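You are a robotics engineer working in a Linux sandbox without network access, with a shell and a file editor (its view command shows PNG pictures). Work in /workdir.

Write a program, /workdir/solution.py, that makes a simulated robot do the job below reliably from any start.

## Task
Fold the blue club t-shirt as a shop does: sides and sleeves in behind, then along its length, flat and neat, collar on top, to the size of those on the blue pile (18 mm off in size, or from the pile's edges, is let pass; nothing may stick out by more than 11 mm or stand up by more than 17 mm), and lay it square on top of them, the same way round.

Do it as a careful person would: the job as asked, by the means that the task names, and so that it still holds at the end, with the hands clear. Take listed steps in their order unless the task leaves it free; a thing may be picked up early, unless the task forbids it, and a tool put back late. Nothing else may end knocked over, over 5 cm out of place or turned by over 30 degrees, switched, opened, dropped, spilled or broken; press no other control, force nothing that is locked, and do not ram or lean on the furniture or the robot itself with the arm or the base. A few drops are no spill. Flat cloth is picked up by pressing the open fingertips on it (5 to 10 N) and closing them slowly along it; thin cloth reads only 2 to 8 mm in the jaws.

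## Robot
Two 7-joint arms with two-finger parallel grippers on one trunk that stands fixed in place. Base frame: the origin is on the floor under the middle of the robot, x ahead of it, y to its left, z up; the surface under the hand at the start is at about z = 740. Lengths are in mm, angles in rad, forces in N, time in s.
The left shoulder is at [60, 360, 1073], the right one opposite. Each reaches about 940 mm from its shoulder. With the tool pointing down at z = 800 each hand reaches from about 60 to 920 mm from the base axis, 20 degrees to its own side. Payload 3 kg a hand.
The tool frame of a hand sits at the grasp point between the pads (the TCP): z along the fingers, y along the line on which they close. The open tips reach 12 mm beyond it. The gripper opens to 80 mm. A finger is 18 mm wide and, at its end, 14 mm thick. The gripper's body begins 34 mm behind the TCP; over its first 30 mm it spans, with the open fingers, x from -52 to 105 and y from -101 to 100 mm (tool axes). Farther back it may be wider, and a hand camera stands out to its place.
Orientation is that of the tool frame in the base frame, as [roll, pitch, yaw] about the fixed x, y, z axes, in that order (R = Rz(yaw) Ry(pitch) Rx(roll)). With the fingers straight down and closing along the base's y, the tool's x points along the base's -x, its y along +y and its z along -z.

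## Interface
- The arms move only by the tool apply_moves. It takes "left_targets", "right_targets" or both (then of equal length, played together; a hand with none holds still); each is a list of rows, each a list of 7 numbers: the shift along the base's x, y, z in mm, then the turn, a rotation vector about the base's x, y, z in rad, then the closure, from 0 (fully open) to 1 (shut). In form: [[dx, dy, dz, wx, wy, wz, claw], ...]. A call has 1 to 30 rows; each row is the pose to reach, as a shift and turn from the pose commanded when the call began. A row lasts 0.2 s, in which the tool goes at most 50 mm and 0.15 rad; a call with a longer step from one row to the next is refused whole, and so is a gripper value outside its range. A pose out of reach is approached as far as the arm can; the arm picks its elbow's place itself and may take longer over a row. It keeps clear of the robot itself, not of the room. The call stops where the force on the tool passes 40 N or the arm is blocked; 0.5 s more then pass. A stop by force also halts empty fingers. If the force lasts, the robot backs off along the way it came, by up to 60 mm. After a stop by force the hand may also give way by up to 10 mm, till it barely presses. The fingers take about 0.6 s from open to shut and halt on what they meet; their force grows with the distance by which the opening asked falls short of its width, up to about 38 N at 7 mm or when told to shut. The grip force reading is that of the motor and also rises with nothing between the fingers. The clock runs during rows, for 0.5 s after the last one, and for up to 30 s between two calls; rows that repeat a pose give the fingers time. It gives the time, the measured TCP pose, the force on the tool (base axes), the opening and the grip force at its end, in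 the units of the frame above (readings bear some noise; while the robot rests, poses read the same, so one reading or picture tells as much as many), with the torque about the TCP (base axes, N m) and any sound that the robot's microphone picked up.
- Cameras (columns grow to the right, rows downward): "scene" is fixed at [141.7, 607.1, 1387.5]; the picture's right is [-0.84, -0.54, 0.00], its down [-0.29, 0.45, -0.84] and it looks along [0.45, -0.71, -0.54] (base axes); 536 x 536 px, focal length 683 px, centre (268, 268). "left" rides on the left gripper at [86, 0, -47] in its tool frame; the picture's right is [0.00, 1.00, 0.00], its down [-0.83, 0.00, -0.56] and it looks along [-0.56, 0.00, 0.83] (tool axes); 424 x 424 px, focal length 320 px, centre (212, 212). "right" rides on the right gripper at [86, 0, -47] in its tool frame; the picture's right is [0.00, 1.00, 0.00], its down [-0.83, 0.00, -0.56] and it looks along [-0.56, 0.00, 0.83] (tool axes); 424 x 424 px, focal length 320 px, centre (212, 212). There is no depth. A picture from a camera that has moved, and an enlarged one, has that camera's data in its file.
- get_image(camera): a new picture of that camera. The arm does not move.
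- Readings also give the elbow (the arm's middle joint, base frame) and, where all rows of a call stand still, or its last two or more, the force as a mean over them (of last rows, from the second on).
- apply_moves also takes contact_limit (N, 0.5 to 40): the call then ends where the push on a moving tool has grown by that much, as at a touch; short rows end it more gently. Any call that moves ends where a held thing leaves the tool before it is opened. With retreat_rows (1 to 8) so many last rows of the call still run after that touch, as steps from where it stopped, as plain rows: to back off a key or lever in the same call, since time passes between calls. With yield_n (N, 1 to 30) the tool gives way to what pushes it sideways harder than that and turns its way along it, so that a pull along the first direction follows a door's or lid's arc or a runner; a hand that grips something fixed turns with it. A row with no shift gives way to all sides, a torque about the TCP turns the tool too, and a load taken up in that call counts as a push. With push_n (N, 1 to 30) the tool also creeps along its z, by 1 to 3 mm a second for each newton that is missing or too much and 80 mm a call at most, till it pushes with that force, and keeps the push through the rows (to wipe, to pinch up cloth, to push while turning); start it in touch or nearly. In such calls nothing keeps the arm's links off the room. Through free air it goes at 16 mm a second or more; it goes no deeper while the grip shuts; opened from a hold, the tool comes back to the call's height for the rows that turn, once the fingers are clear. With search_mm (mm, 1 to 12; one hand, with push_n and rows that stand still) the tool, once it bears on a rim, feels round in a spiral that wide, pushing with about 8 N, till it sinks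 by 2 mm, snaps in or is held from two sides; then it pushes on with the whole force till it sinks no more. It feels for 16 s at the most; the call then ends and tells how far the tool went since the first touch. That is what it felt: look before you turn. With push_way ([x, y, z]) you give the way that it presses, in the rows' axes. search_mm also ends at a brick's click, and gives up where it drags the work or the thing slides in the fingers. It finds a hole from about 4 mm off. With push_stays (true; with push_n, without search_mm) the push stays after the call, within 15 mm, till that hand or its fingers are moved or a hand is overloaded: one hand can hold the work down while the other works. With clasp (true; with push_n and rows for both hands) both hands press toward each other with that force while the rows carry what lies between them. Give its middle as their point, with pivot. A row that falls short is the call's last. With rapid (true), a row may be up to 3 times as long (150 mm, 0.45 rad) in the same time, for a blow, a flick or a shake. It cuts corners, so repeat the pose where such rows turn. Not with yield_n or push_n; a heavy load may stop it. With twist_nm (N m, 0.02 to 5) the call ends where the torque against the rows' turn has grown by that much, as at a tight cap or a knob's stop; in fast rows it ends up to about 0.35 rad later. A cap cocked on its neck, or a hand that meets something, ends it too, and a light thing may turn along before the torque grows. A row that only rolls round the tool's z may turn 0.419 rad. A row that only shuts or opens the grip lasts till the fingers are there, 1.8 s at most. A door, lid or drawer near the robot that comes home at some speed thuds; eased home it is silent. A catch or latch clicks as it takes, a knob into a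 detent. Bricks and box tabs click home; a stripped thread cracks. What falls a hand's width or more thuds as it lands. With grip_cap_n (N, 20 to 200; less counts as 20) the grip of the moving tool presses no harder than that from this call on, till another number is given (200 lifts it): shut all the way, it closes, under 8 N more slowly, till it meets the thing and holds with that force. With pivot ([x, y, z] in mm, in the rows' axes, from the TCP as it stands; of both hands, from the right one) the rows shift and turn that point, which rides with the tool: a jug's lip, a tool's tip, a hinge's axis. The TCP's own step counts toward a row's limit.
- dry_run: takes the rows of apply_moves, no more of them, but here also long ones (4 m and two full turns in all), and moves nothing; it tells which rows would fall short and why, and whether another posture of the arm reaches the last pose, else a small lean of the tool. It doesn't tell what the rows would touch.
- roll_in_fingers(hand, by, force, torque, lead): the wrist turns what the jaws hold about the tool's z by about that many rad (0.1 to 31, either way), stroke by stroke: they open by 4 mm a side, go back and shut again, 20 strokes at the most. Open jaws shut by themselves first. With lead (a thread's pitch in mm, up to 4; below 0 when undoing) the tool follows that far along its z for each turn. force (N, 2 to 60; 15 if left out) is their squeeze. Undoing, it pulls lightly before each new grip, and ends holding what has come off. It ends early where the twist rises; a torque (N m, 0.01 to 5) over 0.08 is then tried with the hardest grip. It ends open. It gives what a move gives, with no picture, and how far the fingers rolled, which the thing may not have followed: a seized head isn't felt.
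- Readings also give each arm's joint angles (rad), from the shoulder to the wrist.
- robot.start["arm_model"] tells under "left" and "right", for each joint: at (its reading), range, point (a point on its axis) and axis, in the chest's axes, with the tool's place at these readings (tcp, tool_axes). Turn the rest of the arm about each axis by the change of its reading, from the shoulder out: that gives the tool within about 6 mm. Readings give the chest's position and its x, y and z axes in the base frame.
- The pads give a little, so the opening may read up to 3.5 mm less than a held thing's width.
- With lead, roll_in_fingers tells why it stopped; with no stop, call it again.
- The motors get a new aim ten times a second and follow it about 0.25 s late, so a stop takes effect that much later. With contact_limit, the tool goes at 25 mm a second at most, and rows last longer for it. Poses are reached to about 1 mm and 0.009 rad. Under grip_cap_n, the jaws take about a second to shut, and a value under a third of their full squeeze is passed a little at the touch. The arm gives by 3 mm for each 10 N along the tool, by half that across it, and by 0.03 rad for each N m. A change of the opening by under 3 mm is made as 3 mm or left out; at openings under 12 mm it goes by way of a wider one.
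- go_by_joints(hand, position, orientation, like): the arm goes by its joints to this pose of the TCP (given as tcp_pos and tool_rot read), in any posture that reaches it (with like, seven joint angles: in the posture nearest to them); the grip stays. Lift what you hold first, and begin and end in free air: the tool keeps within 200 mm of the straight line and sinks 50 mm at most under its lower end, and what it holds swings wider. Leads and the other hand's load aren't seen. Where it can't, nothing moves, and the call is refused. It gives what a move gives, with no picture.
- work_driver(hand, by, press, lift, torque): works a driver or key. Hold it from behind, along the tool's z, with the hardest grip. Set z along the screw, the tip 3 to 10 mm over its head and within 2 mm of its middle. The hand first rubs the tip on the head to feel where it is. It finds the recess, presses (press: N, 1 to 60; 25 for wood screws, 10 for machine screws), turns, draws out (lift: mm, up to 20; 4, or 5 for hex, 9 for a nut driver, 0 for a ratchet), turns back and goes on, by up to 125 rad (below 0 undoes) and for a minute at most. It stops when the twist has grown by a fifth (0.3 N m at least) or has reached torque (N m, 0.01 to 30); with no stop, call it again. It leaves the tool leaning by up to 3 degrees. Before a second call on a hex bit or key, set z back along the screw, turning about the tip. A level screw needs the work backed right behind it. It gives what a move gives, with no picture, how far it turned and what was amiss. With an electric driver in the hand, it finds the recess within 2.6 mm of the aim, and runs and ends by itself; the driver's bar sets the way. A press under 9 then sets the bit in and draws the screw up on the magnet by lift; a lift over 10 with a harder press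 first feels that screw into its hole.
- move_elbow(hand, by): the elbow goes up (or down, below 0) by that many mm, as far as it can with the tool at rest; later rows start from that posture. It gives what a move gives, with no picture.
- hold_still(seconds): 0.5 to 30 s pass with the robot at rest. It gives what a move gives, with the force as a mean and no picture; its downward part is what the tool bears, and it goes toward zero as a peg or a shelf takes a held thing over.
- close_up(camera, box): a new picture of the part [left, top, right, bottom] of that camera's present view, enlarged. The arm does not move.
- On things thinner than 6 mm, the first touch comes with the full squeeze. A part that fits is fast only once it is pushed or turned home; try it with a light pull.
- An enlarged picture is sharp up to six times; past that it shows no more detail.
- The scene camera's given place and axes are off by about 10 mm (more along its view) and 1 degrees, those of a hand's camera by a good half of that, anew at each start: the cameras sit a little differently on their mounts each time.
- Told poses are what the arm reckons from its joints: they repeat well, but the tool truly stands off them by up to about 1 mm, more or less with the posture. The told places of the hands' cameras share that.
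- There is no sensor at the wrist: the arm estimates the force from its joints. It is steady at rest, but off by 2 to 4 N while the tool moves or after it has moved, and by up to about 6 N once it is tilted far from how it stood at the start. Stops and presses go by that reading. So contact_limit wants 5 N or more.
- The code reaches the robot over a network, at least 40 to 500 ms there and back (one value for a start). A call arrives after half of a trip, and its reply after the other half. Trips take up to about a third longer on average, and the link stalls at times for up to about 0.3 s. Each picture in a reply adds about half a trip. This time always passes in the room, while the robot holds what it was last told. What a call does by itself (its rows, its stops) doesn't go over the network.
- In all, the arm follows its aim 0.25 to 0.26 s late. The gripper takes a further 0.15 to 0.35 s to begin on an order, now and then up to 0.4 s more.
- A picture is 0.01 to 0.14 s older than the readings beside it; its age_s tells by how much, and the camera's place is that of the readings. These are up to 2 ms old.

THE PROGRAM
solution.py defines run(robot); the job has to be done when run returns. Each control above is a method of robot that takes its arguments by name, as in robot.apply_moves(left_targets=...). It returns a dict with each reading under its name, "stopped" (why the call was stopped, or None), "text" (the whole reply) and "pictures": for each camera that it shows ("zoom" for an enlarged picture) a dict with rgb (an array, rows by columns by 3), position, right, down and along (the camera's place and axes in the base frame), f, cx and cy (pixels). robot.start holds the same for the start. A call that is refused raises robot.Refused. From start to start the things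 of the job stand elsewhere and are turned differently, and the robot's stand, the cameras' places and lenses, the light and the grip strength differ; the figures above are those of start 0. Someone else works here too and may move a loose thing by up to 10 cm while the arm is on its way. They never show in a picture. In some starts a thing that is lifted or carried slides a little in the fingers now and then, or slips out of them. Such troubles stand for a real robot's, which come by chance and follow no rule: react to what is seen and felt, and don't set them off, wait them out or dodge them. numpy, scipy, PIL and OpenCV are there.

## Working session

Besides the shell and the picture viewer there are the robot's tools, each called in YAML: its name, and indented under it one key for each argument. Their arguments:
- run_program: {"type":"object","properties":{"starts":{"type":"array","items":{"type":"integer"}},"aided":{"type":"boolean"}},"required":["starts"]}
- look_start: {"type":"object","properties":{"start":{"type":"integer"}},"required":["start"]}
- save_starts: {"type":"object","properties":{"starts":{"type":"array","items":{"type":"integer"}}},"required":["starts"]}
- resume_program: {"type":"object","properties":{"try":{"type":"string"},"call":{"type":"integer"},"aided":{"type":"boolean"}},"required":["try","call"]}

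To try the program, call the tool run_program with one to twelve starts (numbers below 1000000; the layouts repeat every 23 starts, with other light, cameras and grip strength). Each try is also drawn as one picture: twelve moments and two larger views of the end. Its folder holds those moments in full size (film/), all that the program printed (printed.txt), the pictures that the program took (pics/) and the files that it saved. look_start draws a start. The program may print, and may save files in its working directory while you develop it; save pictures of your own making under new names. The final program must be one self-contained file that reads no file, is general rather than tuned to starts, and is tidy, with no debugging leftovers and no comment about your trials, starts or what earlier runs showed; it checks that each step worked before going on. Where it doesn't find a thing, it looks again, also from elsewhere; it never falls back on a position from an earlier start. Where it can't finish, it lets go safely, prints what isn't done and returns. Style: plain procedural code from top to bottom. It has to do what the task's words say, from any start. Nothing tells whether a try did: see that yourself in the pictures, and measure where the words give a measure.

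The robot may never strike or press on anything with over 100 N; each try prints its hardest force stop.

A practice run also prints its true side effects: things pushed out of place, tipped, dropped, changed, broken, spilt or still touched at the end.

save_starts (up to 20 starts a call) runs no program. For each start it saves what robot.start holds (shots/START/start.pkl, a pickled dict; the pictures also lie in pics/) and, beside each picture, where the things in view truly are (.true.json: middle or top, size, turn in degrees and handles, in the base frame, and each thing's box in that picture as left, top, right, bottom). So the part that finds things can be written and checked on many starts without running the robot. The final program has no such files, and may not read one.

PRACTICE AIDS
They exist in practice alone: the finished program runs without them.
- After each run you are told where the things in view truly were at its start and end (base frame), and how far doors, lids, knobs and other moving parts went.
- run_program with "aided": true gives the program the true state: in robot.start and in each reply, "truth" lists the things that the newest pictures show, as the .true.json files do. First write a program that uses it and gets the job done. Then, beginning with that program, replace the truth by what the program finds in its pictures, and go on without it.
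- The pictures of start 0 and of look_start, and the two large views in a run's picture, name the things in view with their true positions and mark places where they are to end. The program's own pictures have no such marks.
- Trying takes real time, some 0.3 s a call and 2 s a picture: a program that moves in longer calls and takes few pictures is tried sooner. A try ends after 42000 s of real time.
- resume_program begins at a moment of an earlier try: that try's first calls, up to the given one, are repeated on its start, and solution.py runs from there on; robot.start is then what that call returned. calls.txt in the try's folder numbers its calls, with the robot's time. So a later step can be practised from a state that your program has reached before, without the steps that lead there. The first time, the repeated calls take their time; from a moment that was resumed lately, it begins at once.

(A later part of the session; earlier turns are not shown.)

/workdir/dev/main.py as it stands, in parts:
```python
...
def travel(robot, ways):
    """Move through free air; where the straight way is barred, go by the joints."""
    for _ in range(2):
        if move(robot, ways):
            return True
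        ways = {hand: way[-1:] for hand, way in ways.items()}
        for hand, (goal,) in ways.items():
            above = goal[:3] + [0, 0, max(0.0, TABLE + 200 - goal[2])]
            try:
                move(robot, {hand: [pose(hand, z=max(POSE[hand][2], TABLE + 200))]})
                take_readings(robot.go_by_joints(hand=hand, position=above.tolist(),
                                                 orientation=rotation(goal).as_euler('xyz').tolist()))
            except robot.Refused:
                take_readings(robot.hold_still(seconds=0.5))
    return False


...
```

run_program:
  starts: [0,1,3,4,5,7,9,12,14,18,19,22]
  aided: true

```text
start 0: the program ran to its end; ended at 191 s after 89 calls; force stops 0; side effects: none; picture: runs/011_start0/film.png
truly, at the start (base frame, mm): blue club t-shirt middle [577.0, 90.0, 742.0], its own corners (two of the hem, then the upper outer ends) [[311.0, 263.0, 742.0], [324.0, -102.0, 743.0], [713.0, -180.0, 743.0], [694.0, 368.0, 743.0]], the middle of its top edge [801.0, 97.0, 742.0], 100% lying open; folded blue t-shirt middle [580.0, -407.0, 771.0], turned -84.0 degrees; folded blue t-shirt middle [592.0, -398.0, 750.0], turned -87.0 degrees
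truly, at the end (base frame, mm): blue club t-shirt middle [572.0, -400.0, 794.0], its own corners (two of the hem, then the upper outer ends) [[557.0, -348.0, 771.0], [578.0, -448.0, 806.0], [619.0, -358.0, 798.0], [627.0, -439.0, 784.0]], the middle of its top edge [678.0, -388.0, 783.0], 23% lying open; folded blue t-shirt middle [594.0, -400.0, 750.0], turned -87.0 degrees; folded blue t-shirt middle [630.0, -458.0, 771.0], turned -65.0 degrees
truly, parts that move: brown carton left wall turns from 90 (shut) to 0 (open) degrees: 2 at the start, 2 to 2 on the way, 2 at the end; brown carton left bottom flap turns from 90 (shut) to 0 (open) degrees: 0 at the start, 0 to 0 on the way, 0 at the end; brown carton left top flap turns from 90 (shut) to 0 (open) degrees: 0 at the start, 0 to 0 on the way, 0 at the end

start 1: the program ran to its end; ended at 185 s after 116 calls; force stops 0; side effects: none; picture: runs/011_start1/film.png
truly, at the start (base frame, mm): blue club t-shirt middle [507.0, -2.0, 742.0], its own corners (two of the hem, then the upper outer ends) [[257.0, 192.0, 742.0], [239.0, -172.0, 743.0], [620.0, -283.0, 743.0], [647.0, 265.0, 743.0]], the middle of its top edge [731.0, -13.0, 742.0], 100% lying open; folded blue t-shirt middle [717.0, -397.0, 771.0], turned -65.0 degrees; folded blue t-shirt middle [725.0, -388.0, 750.0], turned -68.0 degrees
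truly, at the end (base frame, mm): blue club t-shirt middle [665.0, -357.0, 782.0], its own corners (two of the hem, then the upper outer ends) [[547.0, -288.0, 761.0], [619.0, -364.0, 775.0], [721.0, -375.0, 783.0], [647.0, -311.0, 741.0]], the middle of its top edge [814.0, -363.0, 783.0], 31% lying open; folded blue t-shirt middle [738.0, -412.0, 771.0], turned -58.0 degrees; folded blue t-shirt middle [736.0, -400.0, 750.0], turned -61.0 degrees; address label middle [530.0, -650.0, 815.0], turned -90.0 degrees; label feeder middle [556.0, -650.0, 777.0], turned -90.0 degrees; green wheel box middle [408.0, -655.0, 760.0], turned -90.0 degrees
truly, parts that move: brown carton left wall turns from 90 (shut) to 0 (open) degrees: 2 at the start, 2 to 2 on the way, 2 at the end; brown carton left bottom flap turns from 90 (shut) to 0 (open) degrees: 0 at the start, 0 to 0 on the way, 0 at the end; brown carton left top flap turns from 90 (shut) to 0 (open) degrees: 0 at the start, 0 to 0 on the way, 0 at the end
Not done: the pile was not found

start 3: the program ran to its end; ended at 88 s after 48 calls; force stops 0; side effects: none; picture: runs/011_start3/film.png
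truly, at the start (base frame, mm): blue club t-shirt middle [531.0, -52.0, 742.0], its own corners (two of the hem, then the upper outer ends) [[247.0, 91.0, 742.0], [301.0, -270.0, 743.0], [697.0, -305.0, 743.0], [616.0, 238.0, 743.0]], the middle of its top edge [753.0, -19.0, 742.0], 100% lying open; folded blue t-shirt middle [555.0, -565.0, 771.0], turned -75.0 degrees; folded blue t-shirt middle [565.0, -552.0, 750.0], turned -78.0 degrees
truly, at the end (base frame, mm): blue club t-shirt middle [558.0, -129.0, 751.0], its own corners (two of the hem, then the upper outer ends) [[312.0, -109.0, 749.0], [309.0, -246.0, 743.0], [697.0, -294.0, 742.0], [674.0, -54.0, 741.0]], the middle of its top edge [749.0, -92.0, 747.0], 46% lying open; folded blue t-shirt middle [555.0, -565.0, 771.0], turned -75.0 degrees; address label middle [530.0, -800.0, 815.0], turned -90.0 degrees; folded blue t-shirt middle [565.0, -552.0, 750.0], turned -78.0 degrees; label feeder middle [556.0, -800.0, 777.0], turned -90.0 degrees
Not done: the hands could not reach the shirt

start 4: the program ran to its end; ended at 214 s after 108 calls; force stops 0; side effects: none; picture: runs/011_start4/film.png
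truly, at the start (base frame, mm): blue club t-shirt middle [557.0, 49.0, 742.0], its own corners (two of the hem, then the upper outer ends) [[329.0, 269.0, 742.0], [272.0, -91.0, 743.0], [639.0, -242.0, 743.0], [725.0, 300.0, 743.0]], the middle of its top edge [778.0, 14.0, 742.0], 100% lying open; folded blue t-shirt middle [525.0, -415.0, 771.0], turned -85.0 degrees; folded blue t-shirt middle [537.0, -408.0, 750.0], turned -88.0 degrees
truly, at the end (base frame, mm): blue club t-shirt middle [486.0, -354.0, 779.0], its own corners (two of the hem, then the upper outer ends) [[427.0, -156.0, 743.0], [391.0, -251.0, 746.0], [527.0, -377.0, 782.0], [515.0, -309.0, 741.0]], the middle of its top edge [645.0, -420.0, 783.0], 40% lying open; folded blue t-shirt middle [525.0, -415.0, 771.0], turned -85.0 degrees; folded blue t-shirt middle [537.0, -408.0, 750.0], turned -88.0 degrees
truly, parts that move: brown carton left wall turns from 90 (shut) to 0 (open) degrees: 2 at the start, 2 to 2 on the way, 2 at the end; brown carton left bottom flap turns from 90 (shut) to 0 (open) degrees: 0 at the start, 0 to 0 on the way, 0 at the end; brown carton left top flap turns from 90 (shut) to 0 (open) degrees: 0 at the start, 0 to 0 on the way, 0 at the end

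start 5: the program ran to its end; ended at 97 s after 54 calls; force stops 0; side effects: none; picture: runs/011_start5/film.png
truly, at the start (base frame, mm): blue club t-shirt middle [584.0, 133.0, 742.0], its own corners (two of the hem, then the upper outer ends) [[277.0, 211.0, 742.0], [407.0, -130.0, 743.0], [801.0, -78.0, 743.0], [605.0, 435.0, 743.0]], the middle of its top edge [794.0, 213.0, 742.0], 100% lying open; folded blue t-shirt middle [655.0, -333.0, 771.0], turned -93.0 degrees; folded blue t-shirt middle [664.0, -333.0, 750.0], turned -96.0 degrees
truly, at the end (base frame, mm): blue club t-shirt middle [595.0, 241.0, 746.0], its own corners (two of the hem, then the upper outer ends) [[337.0, 248.0, 742.0], [342.0, 168.0, 742.0], [703.0, 314.0, 745.0], [719.0, 219.0, 741.0]], the middle of its top edge [814.0, 262.0, 742.0], 55% lying open; address label middle [530.0, -600.0, 815.0], turned -90.0 degrees; red motor box middle [308.0, -562.0, 764.0], turned -90.0 degrees; green wheel box middle [408.0, -605.0, 760.0], turned -90.0 degrees; blue servo box middle [310.0, -644.0, 757.0], turned -90.0 degrees; label feeder middle [556.0, -600.0, 777.0], turned -90.0 degrees; brown carton left wall middle [415.0, -780.0, 748.0], turned to 2.0 degrees (shut 90.0, open 0.0); brown carton left bottom flap middle [330.0, -780.0, 748.0], turned to 0.0 degrees (shut 90.0, open 0.0); brown carton left top flap middle [500.0, -780.0, 748.0], turned to 0.0 degrees (shut 90.0, open 0.0); brown carton middle [415.0, -815.0, 742.0], turned -90.0 degrees; brown carton front bottom flap middle [326.0, -815.0, 742.0], turned to 0.0 degrees (shut 90.0, open 0.0); brown carton front top flap middle [504.0, -815.0, 742.0], turned to 0.0 degrees (shut 90.0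, open 0.0)
truly, parts that move: brown carton left wall turns from 90 (shut) to 0 (open) degrees: 2 at the start, 2 to 2 on the way, 2 at the end; brown carton left bottom flap turns from 90 (shut) to 0 (open) degrees: 0 at the start, 0 to 0 on the way, 0 at the end; brown carton left top flap turns from 90 (shut) to 0 (open) degrees: 0 at the start, 0 to 0 on the way, 0 at the end; brown carton front bottom flap turns from 90 (shut) to 0 (open) degrees: 0 at the start, 0 to 0 on the way, 0 at the end; brown carton front top flap turns from 90 (shut) to 0 (open) degrees: 0 at the start, 0 to 0 on the way, 0 at the end
Not done: the shirt was not found

start 7: the program ran to its end; ended at 240 s after 106 calls; force stops 0; side effects: none; picture: runs/011_start7/film.png
truly, at the start (base frame, mm): blue club t-shirt middle [547.0, 45.0, 742.0], its own corners (two of the hem, then the upper outer ends) [[332.0, 279.0, 742.0], [254.0, -78.0, 743.0], [612.0, -250.0, 743.0], [729.0, 286.0, 743.0]], the middle of its top edge [766.0, -2.0, 742.0], 100% lying open; folded blue t-shirt middle [603.0, -425.0, 771.0], turned -98.0 degrees; folded blue t-shirt middle [613.0, -429.0, 750.0], turned -100.0 degrees
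truly, at the end (base frame, mm): blue club t-shirt middle [608.0, -353.0, 783.0], its own corners (two of the hem, then the upper outer ends) [[610.0, -183.0, 750.0], [610.0, -298.0, 752.0], [672.0, -405.0, 793.0], [617.0, -318.0, 741.0]], the middle of its top edge [626.0, -421.0, 783.0], 27% lying open; folded blue t-shirt middle [603.0, -425.0, 771.0], turned -98.0 degrees; folded blue t-shirt middle [613.0, -429.0, 750.0], turned -100.0 degrees
truly, parts that move: brown carton left wall turns from 90 (shut) to 0 (open) degrees: 2 at the start, 2 to 2 on the way, 2 at the end

start 9: the program ran to its end; ended at 225 s after 118 calls; force stops 0; side effects: none; picture: runs/011_start9/film.png
truly, at the start (base frame, mm): blue club t-shirt middle [538.0, -84.0, 742.0], its own corners (two of the hem, then the upper outer ends) [[297.0, 122.0, 742.0], [262.0, -241.0, 743.0], [639.0, -369.0, 743.0], [690.0, 178.0, 743.0]], the middle of its top edge [761.0, -105.0, 742.0], 100% lying open; folded blue t-shirt middle [677.0, -556.0, 771.0], turned -73.0 degrees; folded blue t-shirt middle [687.0, -543.0, 750.0], turned -76.0 degrees
truly, at the end (base frame, mm): blue club t-shirt middle [625.0, -504.0, 779.0], its own corners (two of the hem, then the upper outer ends) [[539.0, -369.0, 754.0], [605.0, -469.0, 769.0], [690.0, -517.0, 783.0], [663.0, -437.0, 741.0]], the middle of its top edge [785.0, -521.0, 786.0], 34% lying open; folded blue t-shirt middle [677.0, -556.0, 771.0], turned -73.0 degrees; folded blue t-shirt middle [687.0, -543.0, 750.0], turned -76.0 degrees; address label middle [530.0, -800.0, 815.0], turned -90.0 degrees; label feeder middle [556.0, -800.0, 777.0], turned -90.0 degrees; green wheel box middle [408.0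, -805.0, 760.0], turned -90.0 degrees
Not done: the pile was not found

start 12: the program ran to its end; ended at 206 s after 104 calls; force stops 0; side effects: none; picture: runs/011_start12/film.png
truly, at the start (base frame, mm): blue club t-shirt middle [535.0, 58.0, 742.0], its own corners (two of the hem, then the upper outer ends) [[308.0, 279.0, 742.0], [249.0, -81.0, 743.0], [616.0, -234.0, 743.0], [704.0, 308.0, 743.0]], the middle of its top edge [756.0, 22.0, 742.0], 100% lying open; folded blue t-shirt middle [697.0, -452.0, 771.0], turned -66.0 degrees; folded blue t-shirt middle [704.0, -443.0, 750.0], turned -69.0 degrees
truly, at the end (base frame, mm): blue club t-shirt middle [659.0, -403.0, 786.0], its own corners (two of the hem, then the upper outer ends) [[588.0, -342.0, 794.0], [629.0, -436.0, 783.0], [709.0, -401.0, 783.0], [695.0, -331.0, 741.0]], the middle of its top edge [808.0, -410.0, 783.0], 29% lying open; folded blue t-shirt middle [708.0, -449.0, 750.0], turned -67.0 degrees; folded blue t-shirt middle [706.0, -463.0, 771.0], turned -63.0 degrees

start 14: the program ran to its end; ended at 213 s after 106 calls; force stops 0; side effects: none; picture: runs/011_start14/film.png
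truly, at the start (base frame, mm): blue club t-shirt middle [552.0, -4.0, 742.0], its own corners (two of the hem, then the upper outer ends) [[283.0, 164.0, 742.0], [303.0, -201.0, 743.0], [694.0, -271.0, 743.0], [664.0, 277.0, 743.0]], the middle of its top edge [776.0, 8.0, 742.0], 100% lying open; folded blue t-shirt middle [679.0, -449.0, 771.0], turned -101.0 degrees; folded blue t-shirt middle [689.0, -453.0, 750.0], turned -103.0 degrees
truly, at the end (base frame, mm): blue club t-shirt middle [681.0, -379.0, 781.0], its own corners (two of the hem, then the upper outer ends) [[652.0, -206.0, 749.0], [665.0, -343.0, 765.0], [745.0, -421.0, 784.0], [737.0, -338.0, 741.0]], the middle of its top edge [743.0, -453.0, 783.0], 30% lying open; folded blue t-shirt middle [679.0, -463.0, 771.0], turned -102.0 degrees
truly, parts that move: brown carton left bottom flap turns from 90 (shut) to 0 (open) degrees: 0 at the start, 0 to 0 on the way, 0 at the end; brown carton left wall turns from 90 (shut) to 0 (open) degrees: 2 at the start, 2 to 2 on the way, 2 at the end

start 18: the program ran to its end; ended at 233 s after 108 calls; force stops 0; side effects: none; picture: runs/011_start18/film.png
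truly, at the start (base frame, mm): blue club t-shirt middle [539.0, -72.0, 742.0], its own corners (two of the hem, then the upper outer ends) [[253.0, 65.0, 742.0], [313.0, -295.0, 743.0], [709.0, -322.0, 743.0], [619.0, 219.0, 743.0]], the middle of its top edge [760.0, -35.0, 742.0], 100% lying open; folded blue t-shirt middle [564.0, -547.0, 771.0], turned -102.0 degrees; folded blue t-shirt middle [573.0, -550.0, 750.0], turned -104.0 degrees; address label middle [530.0, -800.0, 815.0], turned -90.0 degrees
truly, at the end (base frame, mm): blue club t-shirt middle [550.0, -477.0, 778.0], its own corners (two of the hem, then the upper outer ends) [[524.0, -313.0, 741.0], [529.0, -408.0, 761.0], [601.0, -518.0, 783.0], [571.0, -439.0, 741.0]], the middle of its top edge [683.0, -592.0, 779.0], 37% lying open; folded blue t-shirt middle [564.0, -547.0, 771.0], turned -102.0 degrees; folded blue t-shirt middle [573.0, -550.0, 750.0], turned -104.0 degrees
truly, parts that move: brown carton left top flap turns from 90 (shut) to 0 (open) degrees: 0 at the start, 0 to 0 on the way, 0 at the end; brown carton left wall turns from 90 (shut) to 0 (open) degrees: 2 at the start, 2 to 2 on the way, 2 at the end; brown carton front top flap turns from 90 (shut) to 0 (open) degrees: 0 at the start, 0 to 0 on the way, 0 at the end; brown carton left bottom flap turns from 90 (shut) to 0 (open) degrees: 0 at the start, 0 to 0 on the way, 0 at the end

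start 19: the program ran to its end; ended at 245 s after 110 calls; force stops 0; side effects: none; picture: runs/011_start19/film.png
truly, at the start (base frame, mm): blue club t-shirt middle [532.0, 142.0, 742.0], its own corners (two of the hem, then the upper outer ends) [[273.0, 326.0, 742.0], [271.0, -39.0, 743.0], [657.0, -133.0, 743.0], [661.0, 416.0, 743.0]], the middle of its top edge [756.0, 141.0, 742.0], 100% lying open; folded blue t-shirt middle [593.0, -384.0, 771.0], turned -86.0 degrees; folded blue t-shirt middle [604.0, -377.0, 750.0], turned -89.0 degrees
truly, at the end (base frame, mm): blue club t-shirt middle [557.0, -341.0, 782.0], its own corners (two of the hem, then the upper outer ends) [[474.0, -272.0, 799.0], [503.0, -344.0, 780.0], [612.0, -354.0, 782.0], [609.0, -282.0, 741.0]], the middle of its top edge [709.0, -398.0, 783.0], 33% lying open; folded blue t-shirt middle [614.0, -413.0, 771.0], turned -76.0 degrees; folded blue t-shirt middle [612.0, -388.0, 750.0], turned -82.0 degrees; address label middle [530.0, -600.0, 815.0], turned -90.0 degrees; label feeder middle [556.0, -600.0, 777.0], turned -90.0 degrees; green wheel box middle [408.0, -605.0, 760.0], turned -90.0 degrees; red motor box middle [308.0, -562.0, 764.0], turned -90.0 degrees; blue servo box middle [310.0, -644.0, 757.0], turned -90.0 degrees
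truly, parts that move: brown carton left top flap turns from 90 (shut) to 0 (open) degrees: 0 at the start, 0 to 0 on the way, 0 at the end; brown carton left wall turns from 90 (shut) to 0 (open) degrees: 2 at the start, 2 to 2 on the way, 2 at the end; brown carton left bottom flap turns from 90 (shut) to 0 (open) degrees: 0 at the start, 0 to 0 on the way, 0 at the end
Not done: the pile was not found

start 22: the program ran to its end; ended at 220 s after 109 calls; force stops 0; side effects: none; picture: runs/011_start22/film.png
truly, at the start (base frame, mm): blue club t-shirt middle [579.0, -81.0, 742.0], its own corners (two of the hem, then the upper outer ends) [[336.0, 124.0, 742.0], [304.0, -239.0, 743.0], [681.0, -365.0, 743.0], [730.0, 182.0, 743.0]], the middle of its top edge [802.0, -100.0, 742.0], 100% lying open; folded blue t-shirt middle [617.0, -561.0, 771.0], turned -83.0 degrees; folded blue t-shirt middle [629.0, -551.0, 750.0], turned -86.0 degrees
truly, at the end (base frame, mm): blue club t-shirt middle [551.0, -495.0, 773.0], its own corners (two of the hem, then the upper outer ends) [[513.0, -327.0, 748.0], [567.0, -462.0, 754.0], [687.0, -554.0, 783.0], [577.0, -316.0, 741.0]], the middle of its top edge [714.0, -551.0, 783.0], 42% lying open; folded blue t-shirt middle [627.0, -566.0, 771.0], turned -79.0 degrees; folded blue t-shirt middle [631.0, -552.0, 750.0], turned -85.0 degrees
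truly, parts that move: brown carton left top flap turns from 90 (shut) to 0 (open) degrees: 0 at the start, 0 to 0 on the way, 0 at the end; brown carton left wall turns from 90 (shut) to 0 (open) degrees: 2 at the start, 2 to 2 on the way, 2 at the end
```

```bash
cd /workdir/dev; cat > sheet.py <<'EOF'
import sys, glob, pickle, numpy as np, cv2
from PIL import Image
from scipy.spatial.transform import Rotation as Rot
def load(p): return pickle.load(open(p,'rb'))
def topview(pic,c,yaw,z,half=(170,150),res=1.0):
    e=pic.get('err',np.zeros(6)); told=np.column_stack([pic['right'],pic['down'],pic['along']])
    place,frame=pic['position']+told@e[3:],told@Rot.from_rotvec(e[:3]).as_matrix()
    a=np.radians(yaw); u=np.array([np.cos(a),np.sin(a)]); v=np.array([-u[1],u[0]])
    U,W=np.meshgrid(np.arange(half[0],-half[0],-res),np.arange(half[1],-half[1],-res),indexing='ij')
    xy=np.array(c)+U[...,None]*u+W[...,None]*v
    p=(np.dstack([xy,np.full(U.shape,z)])-place)@frame
    px=(p[...,:2]/np.maximum(p[...,2:],1)*pic['f']+[pic['cx']-.5,pic['cy']-.5]).astype('f4')
    return cv2.remap(pic['rgb'],px[...,0],px[...,1],cv2.INTER_CUBIC)
def tile(ims,cols,out='/tmp/m.png'):
    o=[]
    h=max(i.shape[0] for i,_ in ims); w=max(i.shape[1] for i,_ in ims)
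    for im,t in ims:
        b=np.zeros((h,w,3),'u1'); b[:im.shape[0],:im.shape[1]]=np.clip(255*(im/255.)**0.75,0,255)
        cv2.putText(b,t,(4,14),0,0.5,(255,255,255),1); o.append(b)
    while len(o)%cols: o.append(np.zeros_like(o[0]))
    Image.fromarray(np.vstack([np.hstack(o[i:i+cols]) for i in range(0,len(o),cols)])).save(out)
def name(p): return '/'.join(p.split('/')[-2:])[:-4].replace('start','')
def raw(paths,cols=4,px=400,crop=None):
    ims=[]
    for p in paths:
        im=load(p)['rgb'] if p.endswith('pkl') else np.array(Image.open(p).convert('RGB'))
        if crop: im=im[crop[1]:crop[3],crop[0]:crop[2]]
        ims.append((cv2.resize(im,(px,int(px*im.shape[0]/im.shape[1])),interpolation=cv2.INTER_AREA if px<im.shape[1] else cv2.INTER_CUBIC),name(p)))
    tile(ims,cols)
def runs(n): return sorted(glob.glob(f'/workdir/runs/{n:03d}_start*'),key=lambda d:int(d.split('start')[-1]))
def files(d,pat): return sorted(glob.glob(f'{d}/*_{pat}.pkl'))
def before(d,pat,k=1):
    al=files(d,'*'); f=files(d,pat)
    return al[al.index(f[0])-k] if f else None
EOF
python3 -c "
from sheet import *
raw([p for p in [before(d,'side') for d in runs(11)] if p],cols=5,px=320)
"; cut -c1-250 ../runs/011_start0/log.txt
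```

```text
{'a': 108, 'h': 80, 'topen': 40, 'ropen': 44, 'pu': 20, 'inset': 32, 'jaw': 180, 'gopen': 55, 'gforce': 9, 'lift': 70, 'cap': 0, 'fix': 0}
[start] t=0.0 real=0  top 747.0 c [577, 90, 742] neck [801, 97, 742] [[311, 263, 742], [324, -102, 743], [713, -180, 743], [694, 368, 743]]
calibrate right [-1.4 -0.4  1.4  0.5 -0.4  0.6]
pile (array([ 579.5, -409.8]), np.float64(4.614010134504788), np.float64(201.4534292073115), np.float64(231.04309057239442)) [{'name': 'folded blue t-shirt', 'centre': [580.0, -407.0, 771.0], 'size': [215.0, 244.0, 21.0], 'yaw': -84.0, 'tilt': 0, 'fo
calibrate left [-0.8  1.1 -1.1 -0.3 -0.5  0.2]
spread [318.1  79. ] 2.8 361.6 494.7
[flat] t=39.4 real=85  top 747.0 c [577, 90, 742] neck [801, 97, 742] [[311, 263, 742], [324, -102, 743], [713, -180, 743], [694, 368, 743]]
goal [336. 120.]
[pinched] t=53.6 real=531 L[762, 203, 755, -177] w4.2/11.8 Fz7.3 R[328, 181, 755, 3] w3.6/37.9 Fz6.4 top 758.0 c [578, 95, 743] neck [801, 109, 742] [[313, 250, 742], [324, -89, 742], [713, -169, 742], [701, 357, 743]]
[top] t=56.1 real=685 L[771, 31, 941, -177] w4.0/11.4 Fz-0.7 R[334, 5, 941, 3] w3.6/38.4 Fz0.8 top 937.0 c [582, -4, 822] neck [804, 34, 832] [[323, 10, 861], [324, -89, 743], [713, -169, 742], [712, 43, 776]]
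[laid] t=59.5 real=838 L[770, 276, 762, -173] w4.2/11.9 Fz1.2 R[336, 221, 762, 7] w3.6/37.9 Fz0.5 top 761.0 c [596, 131, 745] neck [814, 187, 742] [[330, 172, 747], [354, -48, 743], [749, -97, 742], [724, 137, 741]]
[released] t=62.0 real=908 L[770, 277, 870, -173] w22.2/0.0 Fz-0.3 R[336, 221, 871, 7] w21.6/0.0 Fz-0.4 top 761.0 c [597, 131, 745] neck [814, 187, 742] [[336, 166, 744], [355, -47, 743], [749, -96, 742], [724, 137, 741]]
half [337.6 125.5] 7.7 (np.float64(173.33156939712273), np.float64(-83.11458577677188)) [103. 104. 104. 104. 103. 103. 103. 102. 103. 105. 107. 107.]
[pinched] t=80.0 real=1210 L[796, 84, 756, -173] w3.6/38.1 Fz6.7 R[366, 32, 755, 7] w3.8/13.4 Fz7.1 top 760.0 c [598, 128, 745] neck [814, 176, 742] [[336, 165, 742], [353, -31, 745], [754, -85, 742], [724, 133, 741]]
[top] t=82.6 real=1294 L[775, 257, 939, -173] w3.4/38.0 Fz-0.8 R[342, 203, 942, 7] w3.6/13.3 Fz-0.5 top 936.0 c [584, 230, 820] neck [802, 266, 832] [[335, 165, 742], [328, 184, 865], [713, 235, 764], [724, 134, 741]]
[laid] t=85.3 real=1372 L[798, 81, 762, -173] w3.6/37.9 Fz1.7 R[362, 28, 762, 7] w3.6/13.7 Fz1.3 top 760.0 c [594, 151, 747] neck [813, 177, 742] [[335, 162, 742], [341, 79, 741], [713, 219, 745], [724, 130, 741]]
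[released] t=88.0 real=1426 L[798, 80, 872, -173] w22.4/0.1 Fz0.1 R[362, 27, 872, 7] w21.8/0.1 Fz0.8 top 761.0 c [594, 152, 747] neck [812, 178, 742] [[336, 161, 741], [344, 79, 741], [713, 219, 745], [724, 130, 741]]
[strip] t=91.3 real=1434  top 761.0 c [594, 152, 747] neck [812, 178, 742] [[336, 161, 741], [344, 79, 741], [713, 219, 745], [724, 130, 741]]
   strip [579.2 151.8] 7.8 204.3 488.6 L [103. 102. 102. 102. 102. 100. 102. 105. 105.] R [104. 102. 102. 103. 103. 103. 102. 102. 101.]
[pinched] t=101.7 real=1614 L[436, 211, 757, -82] w3.4/38.0 Fz8.8 R[458, 57, 757, 98] w7.4/22.1 Fz8.3 top 766.0 c [585, 150, 747] neck [797, 171, 742] [[347, 167, 742], [359, 75, 741], [699, 215, 745], [711, 125, 741]]
[tucked] t=105.7 real=1775 L[436, 211, 765, -82] w3.2/37.9 Fz2.4 R[458, 56, 764, 98] w7.2/21.8 Fz2.6 top 769.0 c [593, 150, 748] neck [790, 171, 742] [[511, 196, 741], [527, 92, 745], [691, 214, 745], [703, 124, 741]]
[released] t=113.3 real=2009 L[437, 211, 874, -82] w22.4/0.0 Fz0.6 R[458, 57, 873, 98] w22.4/0.0 Fz0.9 top 774.0 c [594, 150, 749] neck [790, 171, 742] [[510, 196, 742], [528, 93, 744], [691, 214, 745], [704, 124, 741]]
[tucked] t=118.1 real=2020  top 774.0 c [594, 150, 749] neck [790, 171, 742] [[510, 196, 742], [528, 93, 744], [691, 214, 745], [704, 124, 741]]
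   tucked [614.8 153.3] 8.1 206.6 370.0 L [103. 105. 105. 104. 102. 101. 103. 104. 103.] R [100. 101. 104. 103. 103. 103. 104. 102. 103.]
   !! stopped in row 2 (left hand): the force on the tool changed by as much as was asked; the commanded pose now lies on the row's line, as far along as the tool got [] [[538.0, 222.0, 757.0, -82.0, 0.0, 0.0], [560.0, 65.0, 757.0, 98.0, 0.0, -0.0]]
[pinched] t=132.4 real=2393 L[538, 222, 760, -82] w6.4/12.1 Fz8.4 R[560, 67, 758, 98] w7.8/12.4 Fz8.4 top 773.0 c [595, 149, 749] neck [781, 161, 742] [[526, 198, 741], [544, 94, 741], [685, 210, 745], [695, 119, 741]]
[mid] t=135.3 real=2505 L[395, 202, 832, -82] w6.0/10.5 Fz-0.2 R[417, 44, 829, 98] w7.2/10.2 Fz-0.5 top 835.0 c [472, 131, 765] neck [621, 137, 742] [[422, 184, 766], [493, 97, 757], [525, 187, 746], [535, 95, 741]]
[rolled] t=137.2 real=2586 L[298, 189, 768, -82] w6.4/11.9 Fz2.1 R[320, 32, 769, 98] w7.2/9.9 Fz1.1 top 779.0 c [399, 122, 755] neck [534, 128, 742] [[373, 183, 751], [416, 86, 764], [442, 178, 757], [459, 91, 745]]
[released] t=145.0 real=2881 L[298, 189, 878, -82] w22.4/0.1 Fz0.1 R[319, 32, 879, 98] w22.2/0.1 Fz-0.4 top 780.0 c [401, 123, 755] neck [534, 127, 742] [[374, 183, 751], [418, 87, 764], [445, 178, 755], [460, 91, 743]]
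[bundle] t=149.0 real=2891  top 780.0 c [401, 123, 755] neck [534, 127, 742] [[374, 183, 751], [418, 87, 764], [445, 178, 755], [460, 91, 743]]
   bundle [416.4 124.3] 4.6 213.6 255.7 L [100. 101. 104. 109. 114. 114. 106. 105. 104.] R [ 68. 110. 107. 107. 109. 112. 107. 104. 104.]
   !! None ['left hand out of reach, approached as far as the arm can: row 5 (row 5: joint 2, 4 at its end (1 is at the shoulder); short by 8.0 mm and 0.052 rad)'] [[392.0, 427.0, 896.0, -85.0, 3.0, -38.0]]
CHECKPOINT 150.9
   !! stopped in row 2 (right hand): the force on the tool changed by as much as was asked; the commanded pose now lies on the row's line, as far along as the tool got [] [[442.0, 51.0, 763.0, 185.0, -0.0, 0.0]]
[pinched] t=163.2 real=3119 R[443, 54, 765, 184] w11.6/33.3 Fz8.7 top 781.0 c [407, 114, 753] neck [543, 108, 742] [[381, 173, 752], [419, 73, 750], [456, 162, 755], [471, 76, 741]]
[tow] t=170.1 real=3418 R[517, -254, 847, 181] w11.2/31.9 Fz-0.1 top 861.0 c [492, -210, 783] neck [603, -247, 761] [[473, -155, 750], [493, -238, 821], [538, -169, 766], [539, -246, 805]]
[tow] t=171.7 real=3487 R[548, -337, 850, 182] w11.2/32.3 Fz-1.2 top 864.0 c [521, -282, 789] neck [626, -293, 769] [[505, -235, 751], [523, -319, 825], [569, -251, 771], [568, -327, 809]]
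[tow] t=173.2 real=3554 R[581, -421, 840, 183] w11.2/31.6 Fz-0.8 top 854.0 c [547, -356, 794] neck [647, -344, 787] [[528, -301, 763], [554, -403, 817], [593, -318, 788], [600, -401, 802]]
[tow] t=174.6 real=3618 R[606, -482, 810, 185] w11.4/32.8 Fz4.8 top 836.0 c [572, -407, 795] neck [667, -391, 784] [[554, -351, 773], [579, -462, 796], [618, -373, 801], [623, -450, 782]]
[released] t=179.0 real=3792 R[605, -483, 918, 185] w55.2/0.0 Fz-0.2 top 834.0 c [572, -400, 794] neck [678, -388, 783] [[557, -348, 771], [578, -448, 806], [619, -358, 798], [627, -439, 784]]
[placed] t=181.6 real=3799  top 834.0 c [572, -400, 794] neck [678, -388, 783] [[557, -348, 771], [578, -448, 806], [619, -358, 798], [627, -439, 784]]
   placed [ 602.8 -437. ] 8.6 254.3 264.0 L [ 51. 142. 138. 135. 132. 131. 119. 113.  94.] R [ 32.  41. 123. 135. 129. 125. 118. 110. 102.]
[end] t=190.8 real=3819 R[512, -130, 917, -76] w80.0/0.2 Fz-1.5 top 834.0 c [572, -400, 794] neck [678, -388, 783] [[557, -348, 771], [578, -448, 806], [619, -358, 798], [627, -439, 784]]
```

View /tmp/m.png

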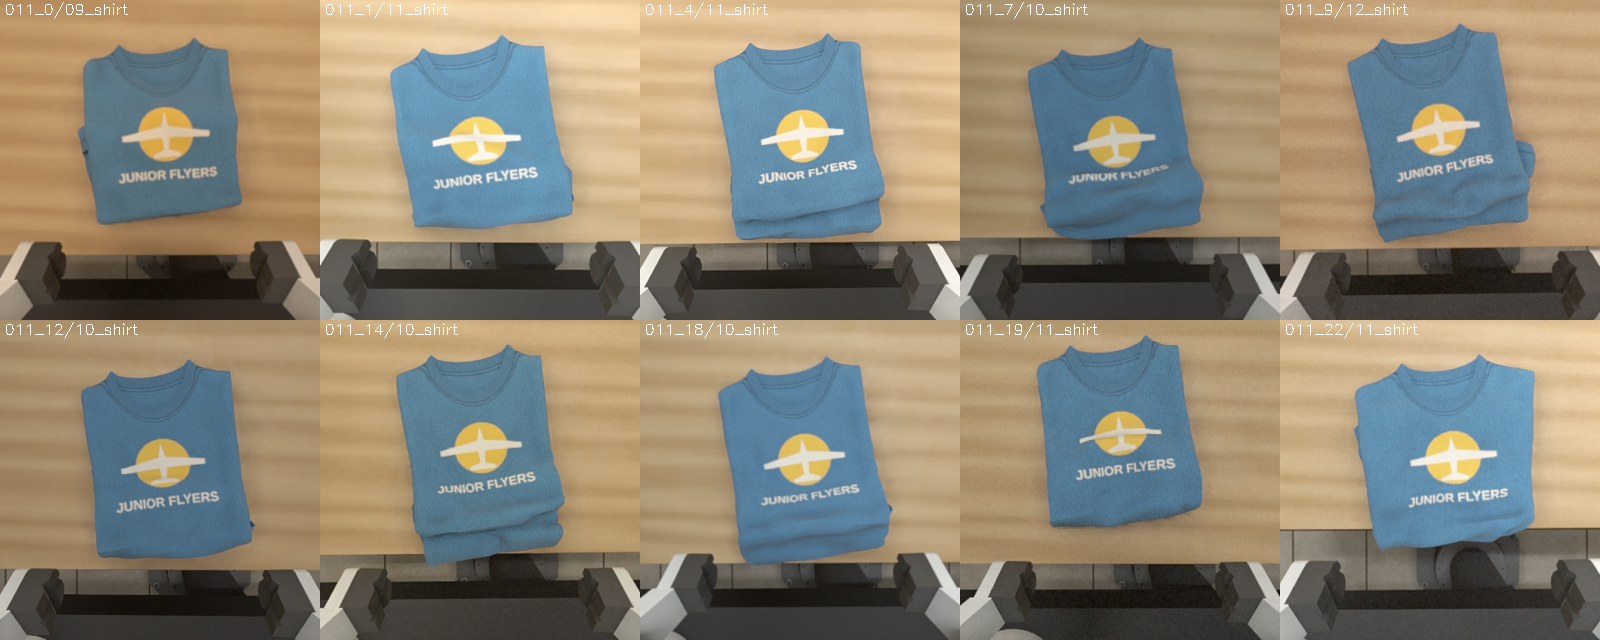

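```bash
cd /workdir/dev; python3 -c "
from sheet import *
P=[]
for s in [0,12,19,22]:
    d=f'../runs/011_start{s}'
    P+=files(d,'tow')[:5]
raw(P,cols=5,px=320)
import shutil; shutil.copy('/tmp/m.png','/tmp/m1.png')
raw([f for d in runs(11) for f in files(d,'rollmidS')]+[f for d in runs(11) for f in files(d,'side')[:1]],cols=5,px=320)
"; for d in ../runs/011_start*; do echo $d $(head -1 $d/log.txt | cut -c1-50); grep -E '^\[(tucked|mid|rolled|bundle)' $d/log.txt | tail -4 | sed -e 's/t=[0-9.]* real=[0-9]*//' -e 's/Fz[-0-9.]*//g' | cut -c1-200 | grep -v rolled; done
```

```text
../runs/011_start0 {'a': 108, 'h': 80, 'topen': 40, 'ropen': 44, 'pu'
[tucked]   top 774.0 c [594, 150, 749] neck [790, 171, 742] [[510, 196, 742], [528, 93, 744], [691, 214, 745], [704, 124, 741]]
[mid]  L[395, 202, 832, -82] w6.0/10.5  R[417, 44, 829, 98] w7.2/10.2  top 835.0 c [472, 131, 765] neck [621, 137, 742] [[422, 184, 766], [493, 97, 757], [525, 187, 746], [535, 95, 741]]
[bundle]   top 780.0 c [401, 123, 755] neck [534, 127, 742] [[374, 183, 751], [418, 87, 764], [445, 178, 755], [460, 91, 743]]
../runs/011_start1 {'a': 140, 'h': 80, 'topen': 40, 'ropen': 44, 'pu'
[tucked]   top 781.0 c [542, 153, 749] neck [730, 177, 742] [[513, 213, 743], [511, 80, 745], [638, 209, 745], [641, 118, 741]]
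[mid]  L[357, 218, 830, -83] w5.9/22.2  R[377, 49, 830, 96] w9.3/29.9  top 842.0 c [413, 136, 769] neck [566, 154, 742] [[360, 201, 752], [377, 64, 816], [473, 188, 745], [473, 98, 741]]
[bundle]   top 795.0 c [356, 132, 756] neck [504, 162, 742] [[342, 194, 749], [299, 58, 770], [409, 190, 745], [416, 100, 741]]
../runs/011_start12 {'a': 125, 'h': 80, 'topen': 40, 'ropen': 55, 'pu'
[tucked]   top 773.0 c [573, 177, 748] neck [762, 208, 742] [[529, 220, 744], [539, 103, 744], [671, 235, 745], [676, 139, 741]]
[mid]  L[374, 236, 831, -83] w9.0/27.8  R[396, 73, 829, 97] w9.5/22.8  top 842.0 c [428, 159, 772] neck [583, 185, 742] [[383, 201, 817], [396, 81, 812], [493, 213, 745], [497, 118, 741]]
[bundle]   top 798.0 c [360, 148, 755] neck [517, 173, 742] [[290, 187, 770], [307, 73, 773], [428, 202, 745], [430, 107, 741]]
../runs/011_start14 {'a': 125, 'h': 50, 'topen': 40, 'ropen': 44, 'pu'
[tucked]   top 777.0 c [565, 153, 748] neck [757, 178, 742] [[506, 194, 744], [536, 81, 744], [656, 223, 745], [675, 123, 741]]
[mid]  L[367, 200, 802, -80] w6.7/20.3  R[394, 40, 800, 100] w6.7/17.9  top 808.0 c [428, 128, 755] neck [600, 145, 742] [[372, 170, 782], [392, 52, 787], [500, 193, 745], [516, 93, 741]]
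[bundle]   top 788.0 c [350, 115, 751] neck [519, 131, 742] [[288, 154, 765], [306, 36, 763], [420, 179, 745], [437, 80, 741]]
../runs/011_start18 {'a': 140, 'h': 120, 'topen': 40, 'ropen': 44, 'pu
[tucked]   top 770.0 c [545, 154, 749] neck [732, 177, 742] [[521, 204, 744], [532, 87, 746], [630, 221, 745], [648, 123, 741]]
[mid]  L[360, 210, 871, -81] w8.8/31.9  R[385, 48, 872, 99] w8.7/31.8  top 881.0 c [400, 134, 802] neck [535, 148, 742] [[374, 188, 837], [396, 61, 841], [432, 193, 748], [438, 98, 741]]
[bundle]   top 798.0 c [352, 127, 754] neck [520, 149, 742] [[314, 177, 763], [328, 52, 767], [416, 191, 745], [427, 96, 741]]
../runs/011_start19 {'a': 125, 'h': 80, 'topen': 48, 'ropen': 44, 'pu'
[tucked]   top 774.0 c [562, 217, 749] neck [754, 235, 742] [[492, 273, 741], [518, 153, 742], [652, 281, 745], [658, 188, 741]]
[mid]  L[366, 276, 832, -83] w6.8/16.2  R[389, 109, 831, 97] w7.0/4.0  top 833.0 c [434, 202, 766] neck [589, 219, 742] [[371, 258, 803], [387, 130, 811], [486, 264, 745], [497, 169, 741]]
[bundle]   top 791.0 c [399, 198, 756] neck [553, 213, 742] [[319, 251, 763], [330, 128, 774], [450, 259, 745], [461, 164, 741]]
../runs/011_start22 {'a': 108, 'h': 150, 'topen': 48, 'ropen': 44, 'pu
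[tucked]   top 776.0 c [592, 154, 749] neck [791, 162, 742] [[505, 190, 744], [534, 84, 745], [683, 219, 750], [692, 267, 741]]
[mid]  L[380, 204, 900, -82] w5.4/23.3  R[401, 43, 900, 98] w4.0/23.5  top 901.0 c [421, 123, 795] neck [540, 120, 742] [[438, 176, 747], [464, 47, 756], [469, 133, 741], [446, 246, 741]]
[bundle]   top 779.0 c [375, 117, 752] neck [511, 122, 742] [[429, 175, 745], [447, 44, 754], [458, 128, 741], [434, 241, 741]]
../runs/011_start3 {'a': 125, 'h': 120, 'topen': 40, 'ropen': 44, 'pu
../runs/011_start4 {'a': 108, 'h': 50, 'topen': 40, 'ropen': 44, 'pu'
[tucked]   top 780.0 c [600, 157, 748] neck [800, 177, 742] [[523, 204, 742], [521, 93, 742], [697, 227, 745], [715, 128, 741]]
[mid]  L[387, 209, 801, -82] w7.7/3.2  R[411, 46, 799, 99] w7.5/16.5  top 805.0 c [445, 133, 755] neck [613, 146, 742] [[430, 197, 744], [421, 73, 744], [512, 199, 745], [528, 100, 741]]
[bundle]   top 788.0 c [353, 120, 751] neck [518, 134, 742] [[346, 181, 743], [333, 62, 744], [417, 185, 745], [434, 87, 741]]
../runs/011_start5 {'a': 108, 'h': 120, 'topen': 40, 'ropen': 44, 'pu
../runs/011_start7 {'a': 140, 'h': 50, 'topen': 40, 'ropen': 55, 'pu'
[tucked]   top 775.0 c [543, 186, 749] neck [730, 207, 742] [[510, 238, 744], [526, 121, 744], [624, 246, 745], [647, 153, 741]]
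[mid]  L[360, 243, 801, -81] w10.4/26.5  R[386, 76, 800, 99] w12.4/23.5  top 814.0 c [417, 166, 760] neck [580, 183, 742] [[367, 220, 782], [386, 97, 781], [474, 223, 745], [496, 130, 741]]
[bundle]   top 801.0 c [343, 113, 755] neck [505, 134, 742] [[293, 163, 774], [323, 47, 770], [397, 171, 745], [422, 80, 741]]
../runs/011_start9 {'a': 160, 'h': 80, 'topen': 40, 'ropen': 55, 'pu'
[tucked]   top 776.0 c [536, 151, 749] neck [714, 175, 742] [[528, 202, 744], [545, 53, 746], [608, 215, 745], [633, 123, 741]]
[mid]  L[360, 205, 833, -80] w7.6/35.8  R[388, 38, 830, 100] w10.0/34.6  top 847.0 c [418, 130, 778] neck [573, 151, 742] [[396, 175, 762], [419, 22, 772], [467, 191, 745], [491, 99, 741]]
[bundle]   top 796.0 c [369, 122, 752] neck [533, 149, 742] [[360, 164, 749], [378, 19, 750], [428, 186, 745], [455, 95, 741]]
```

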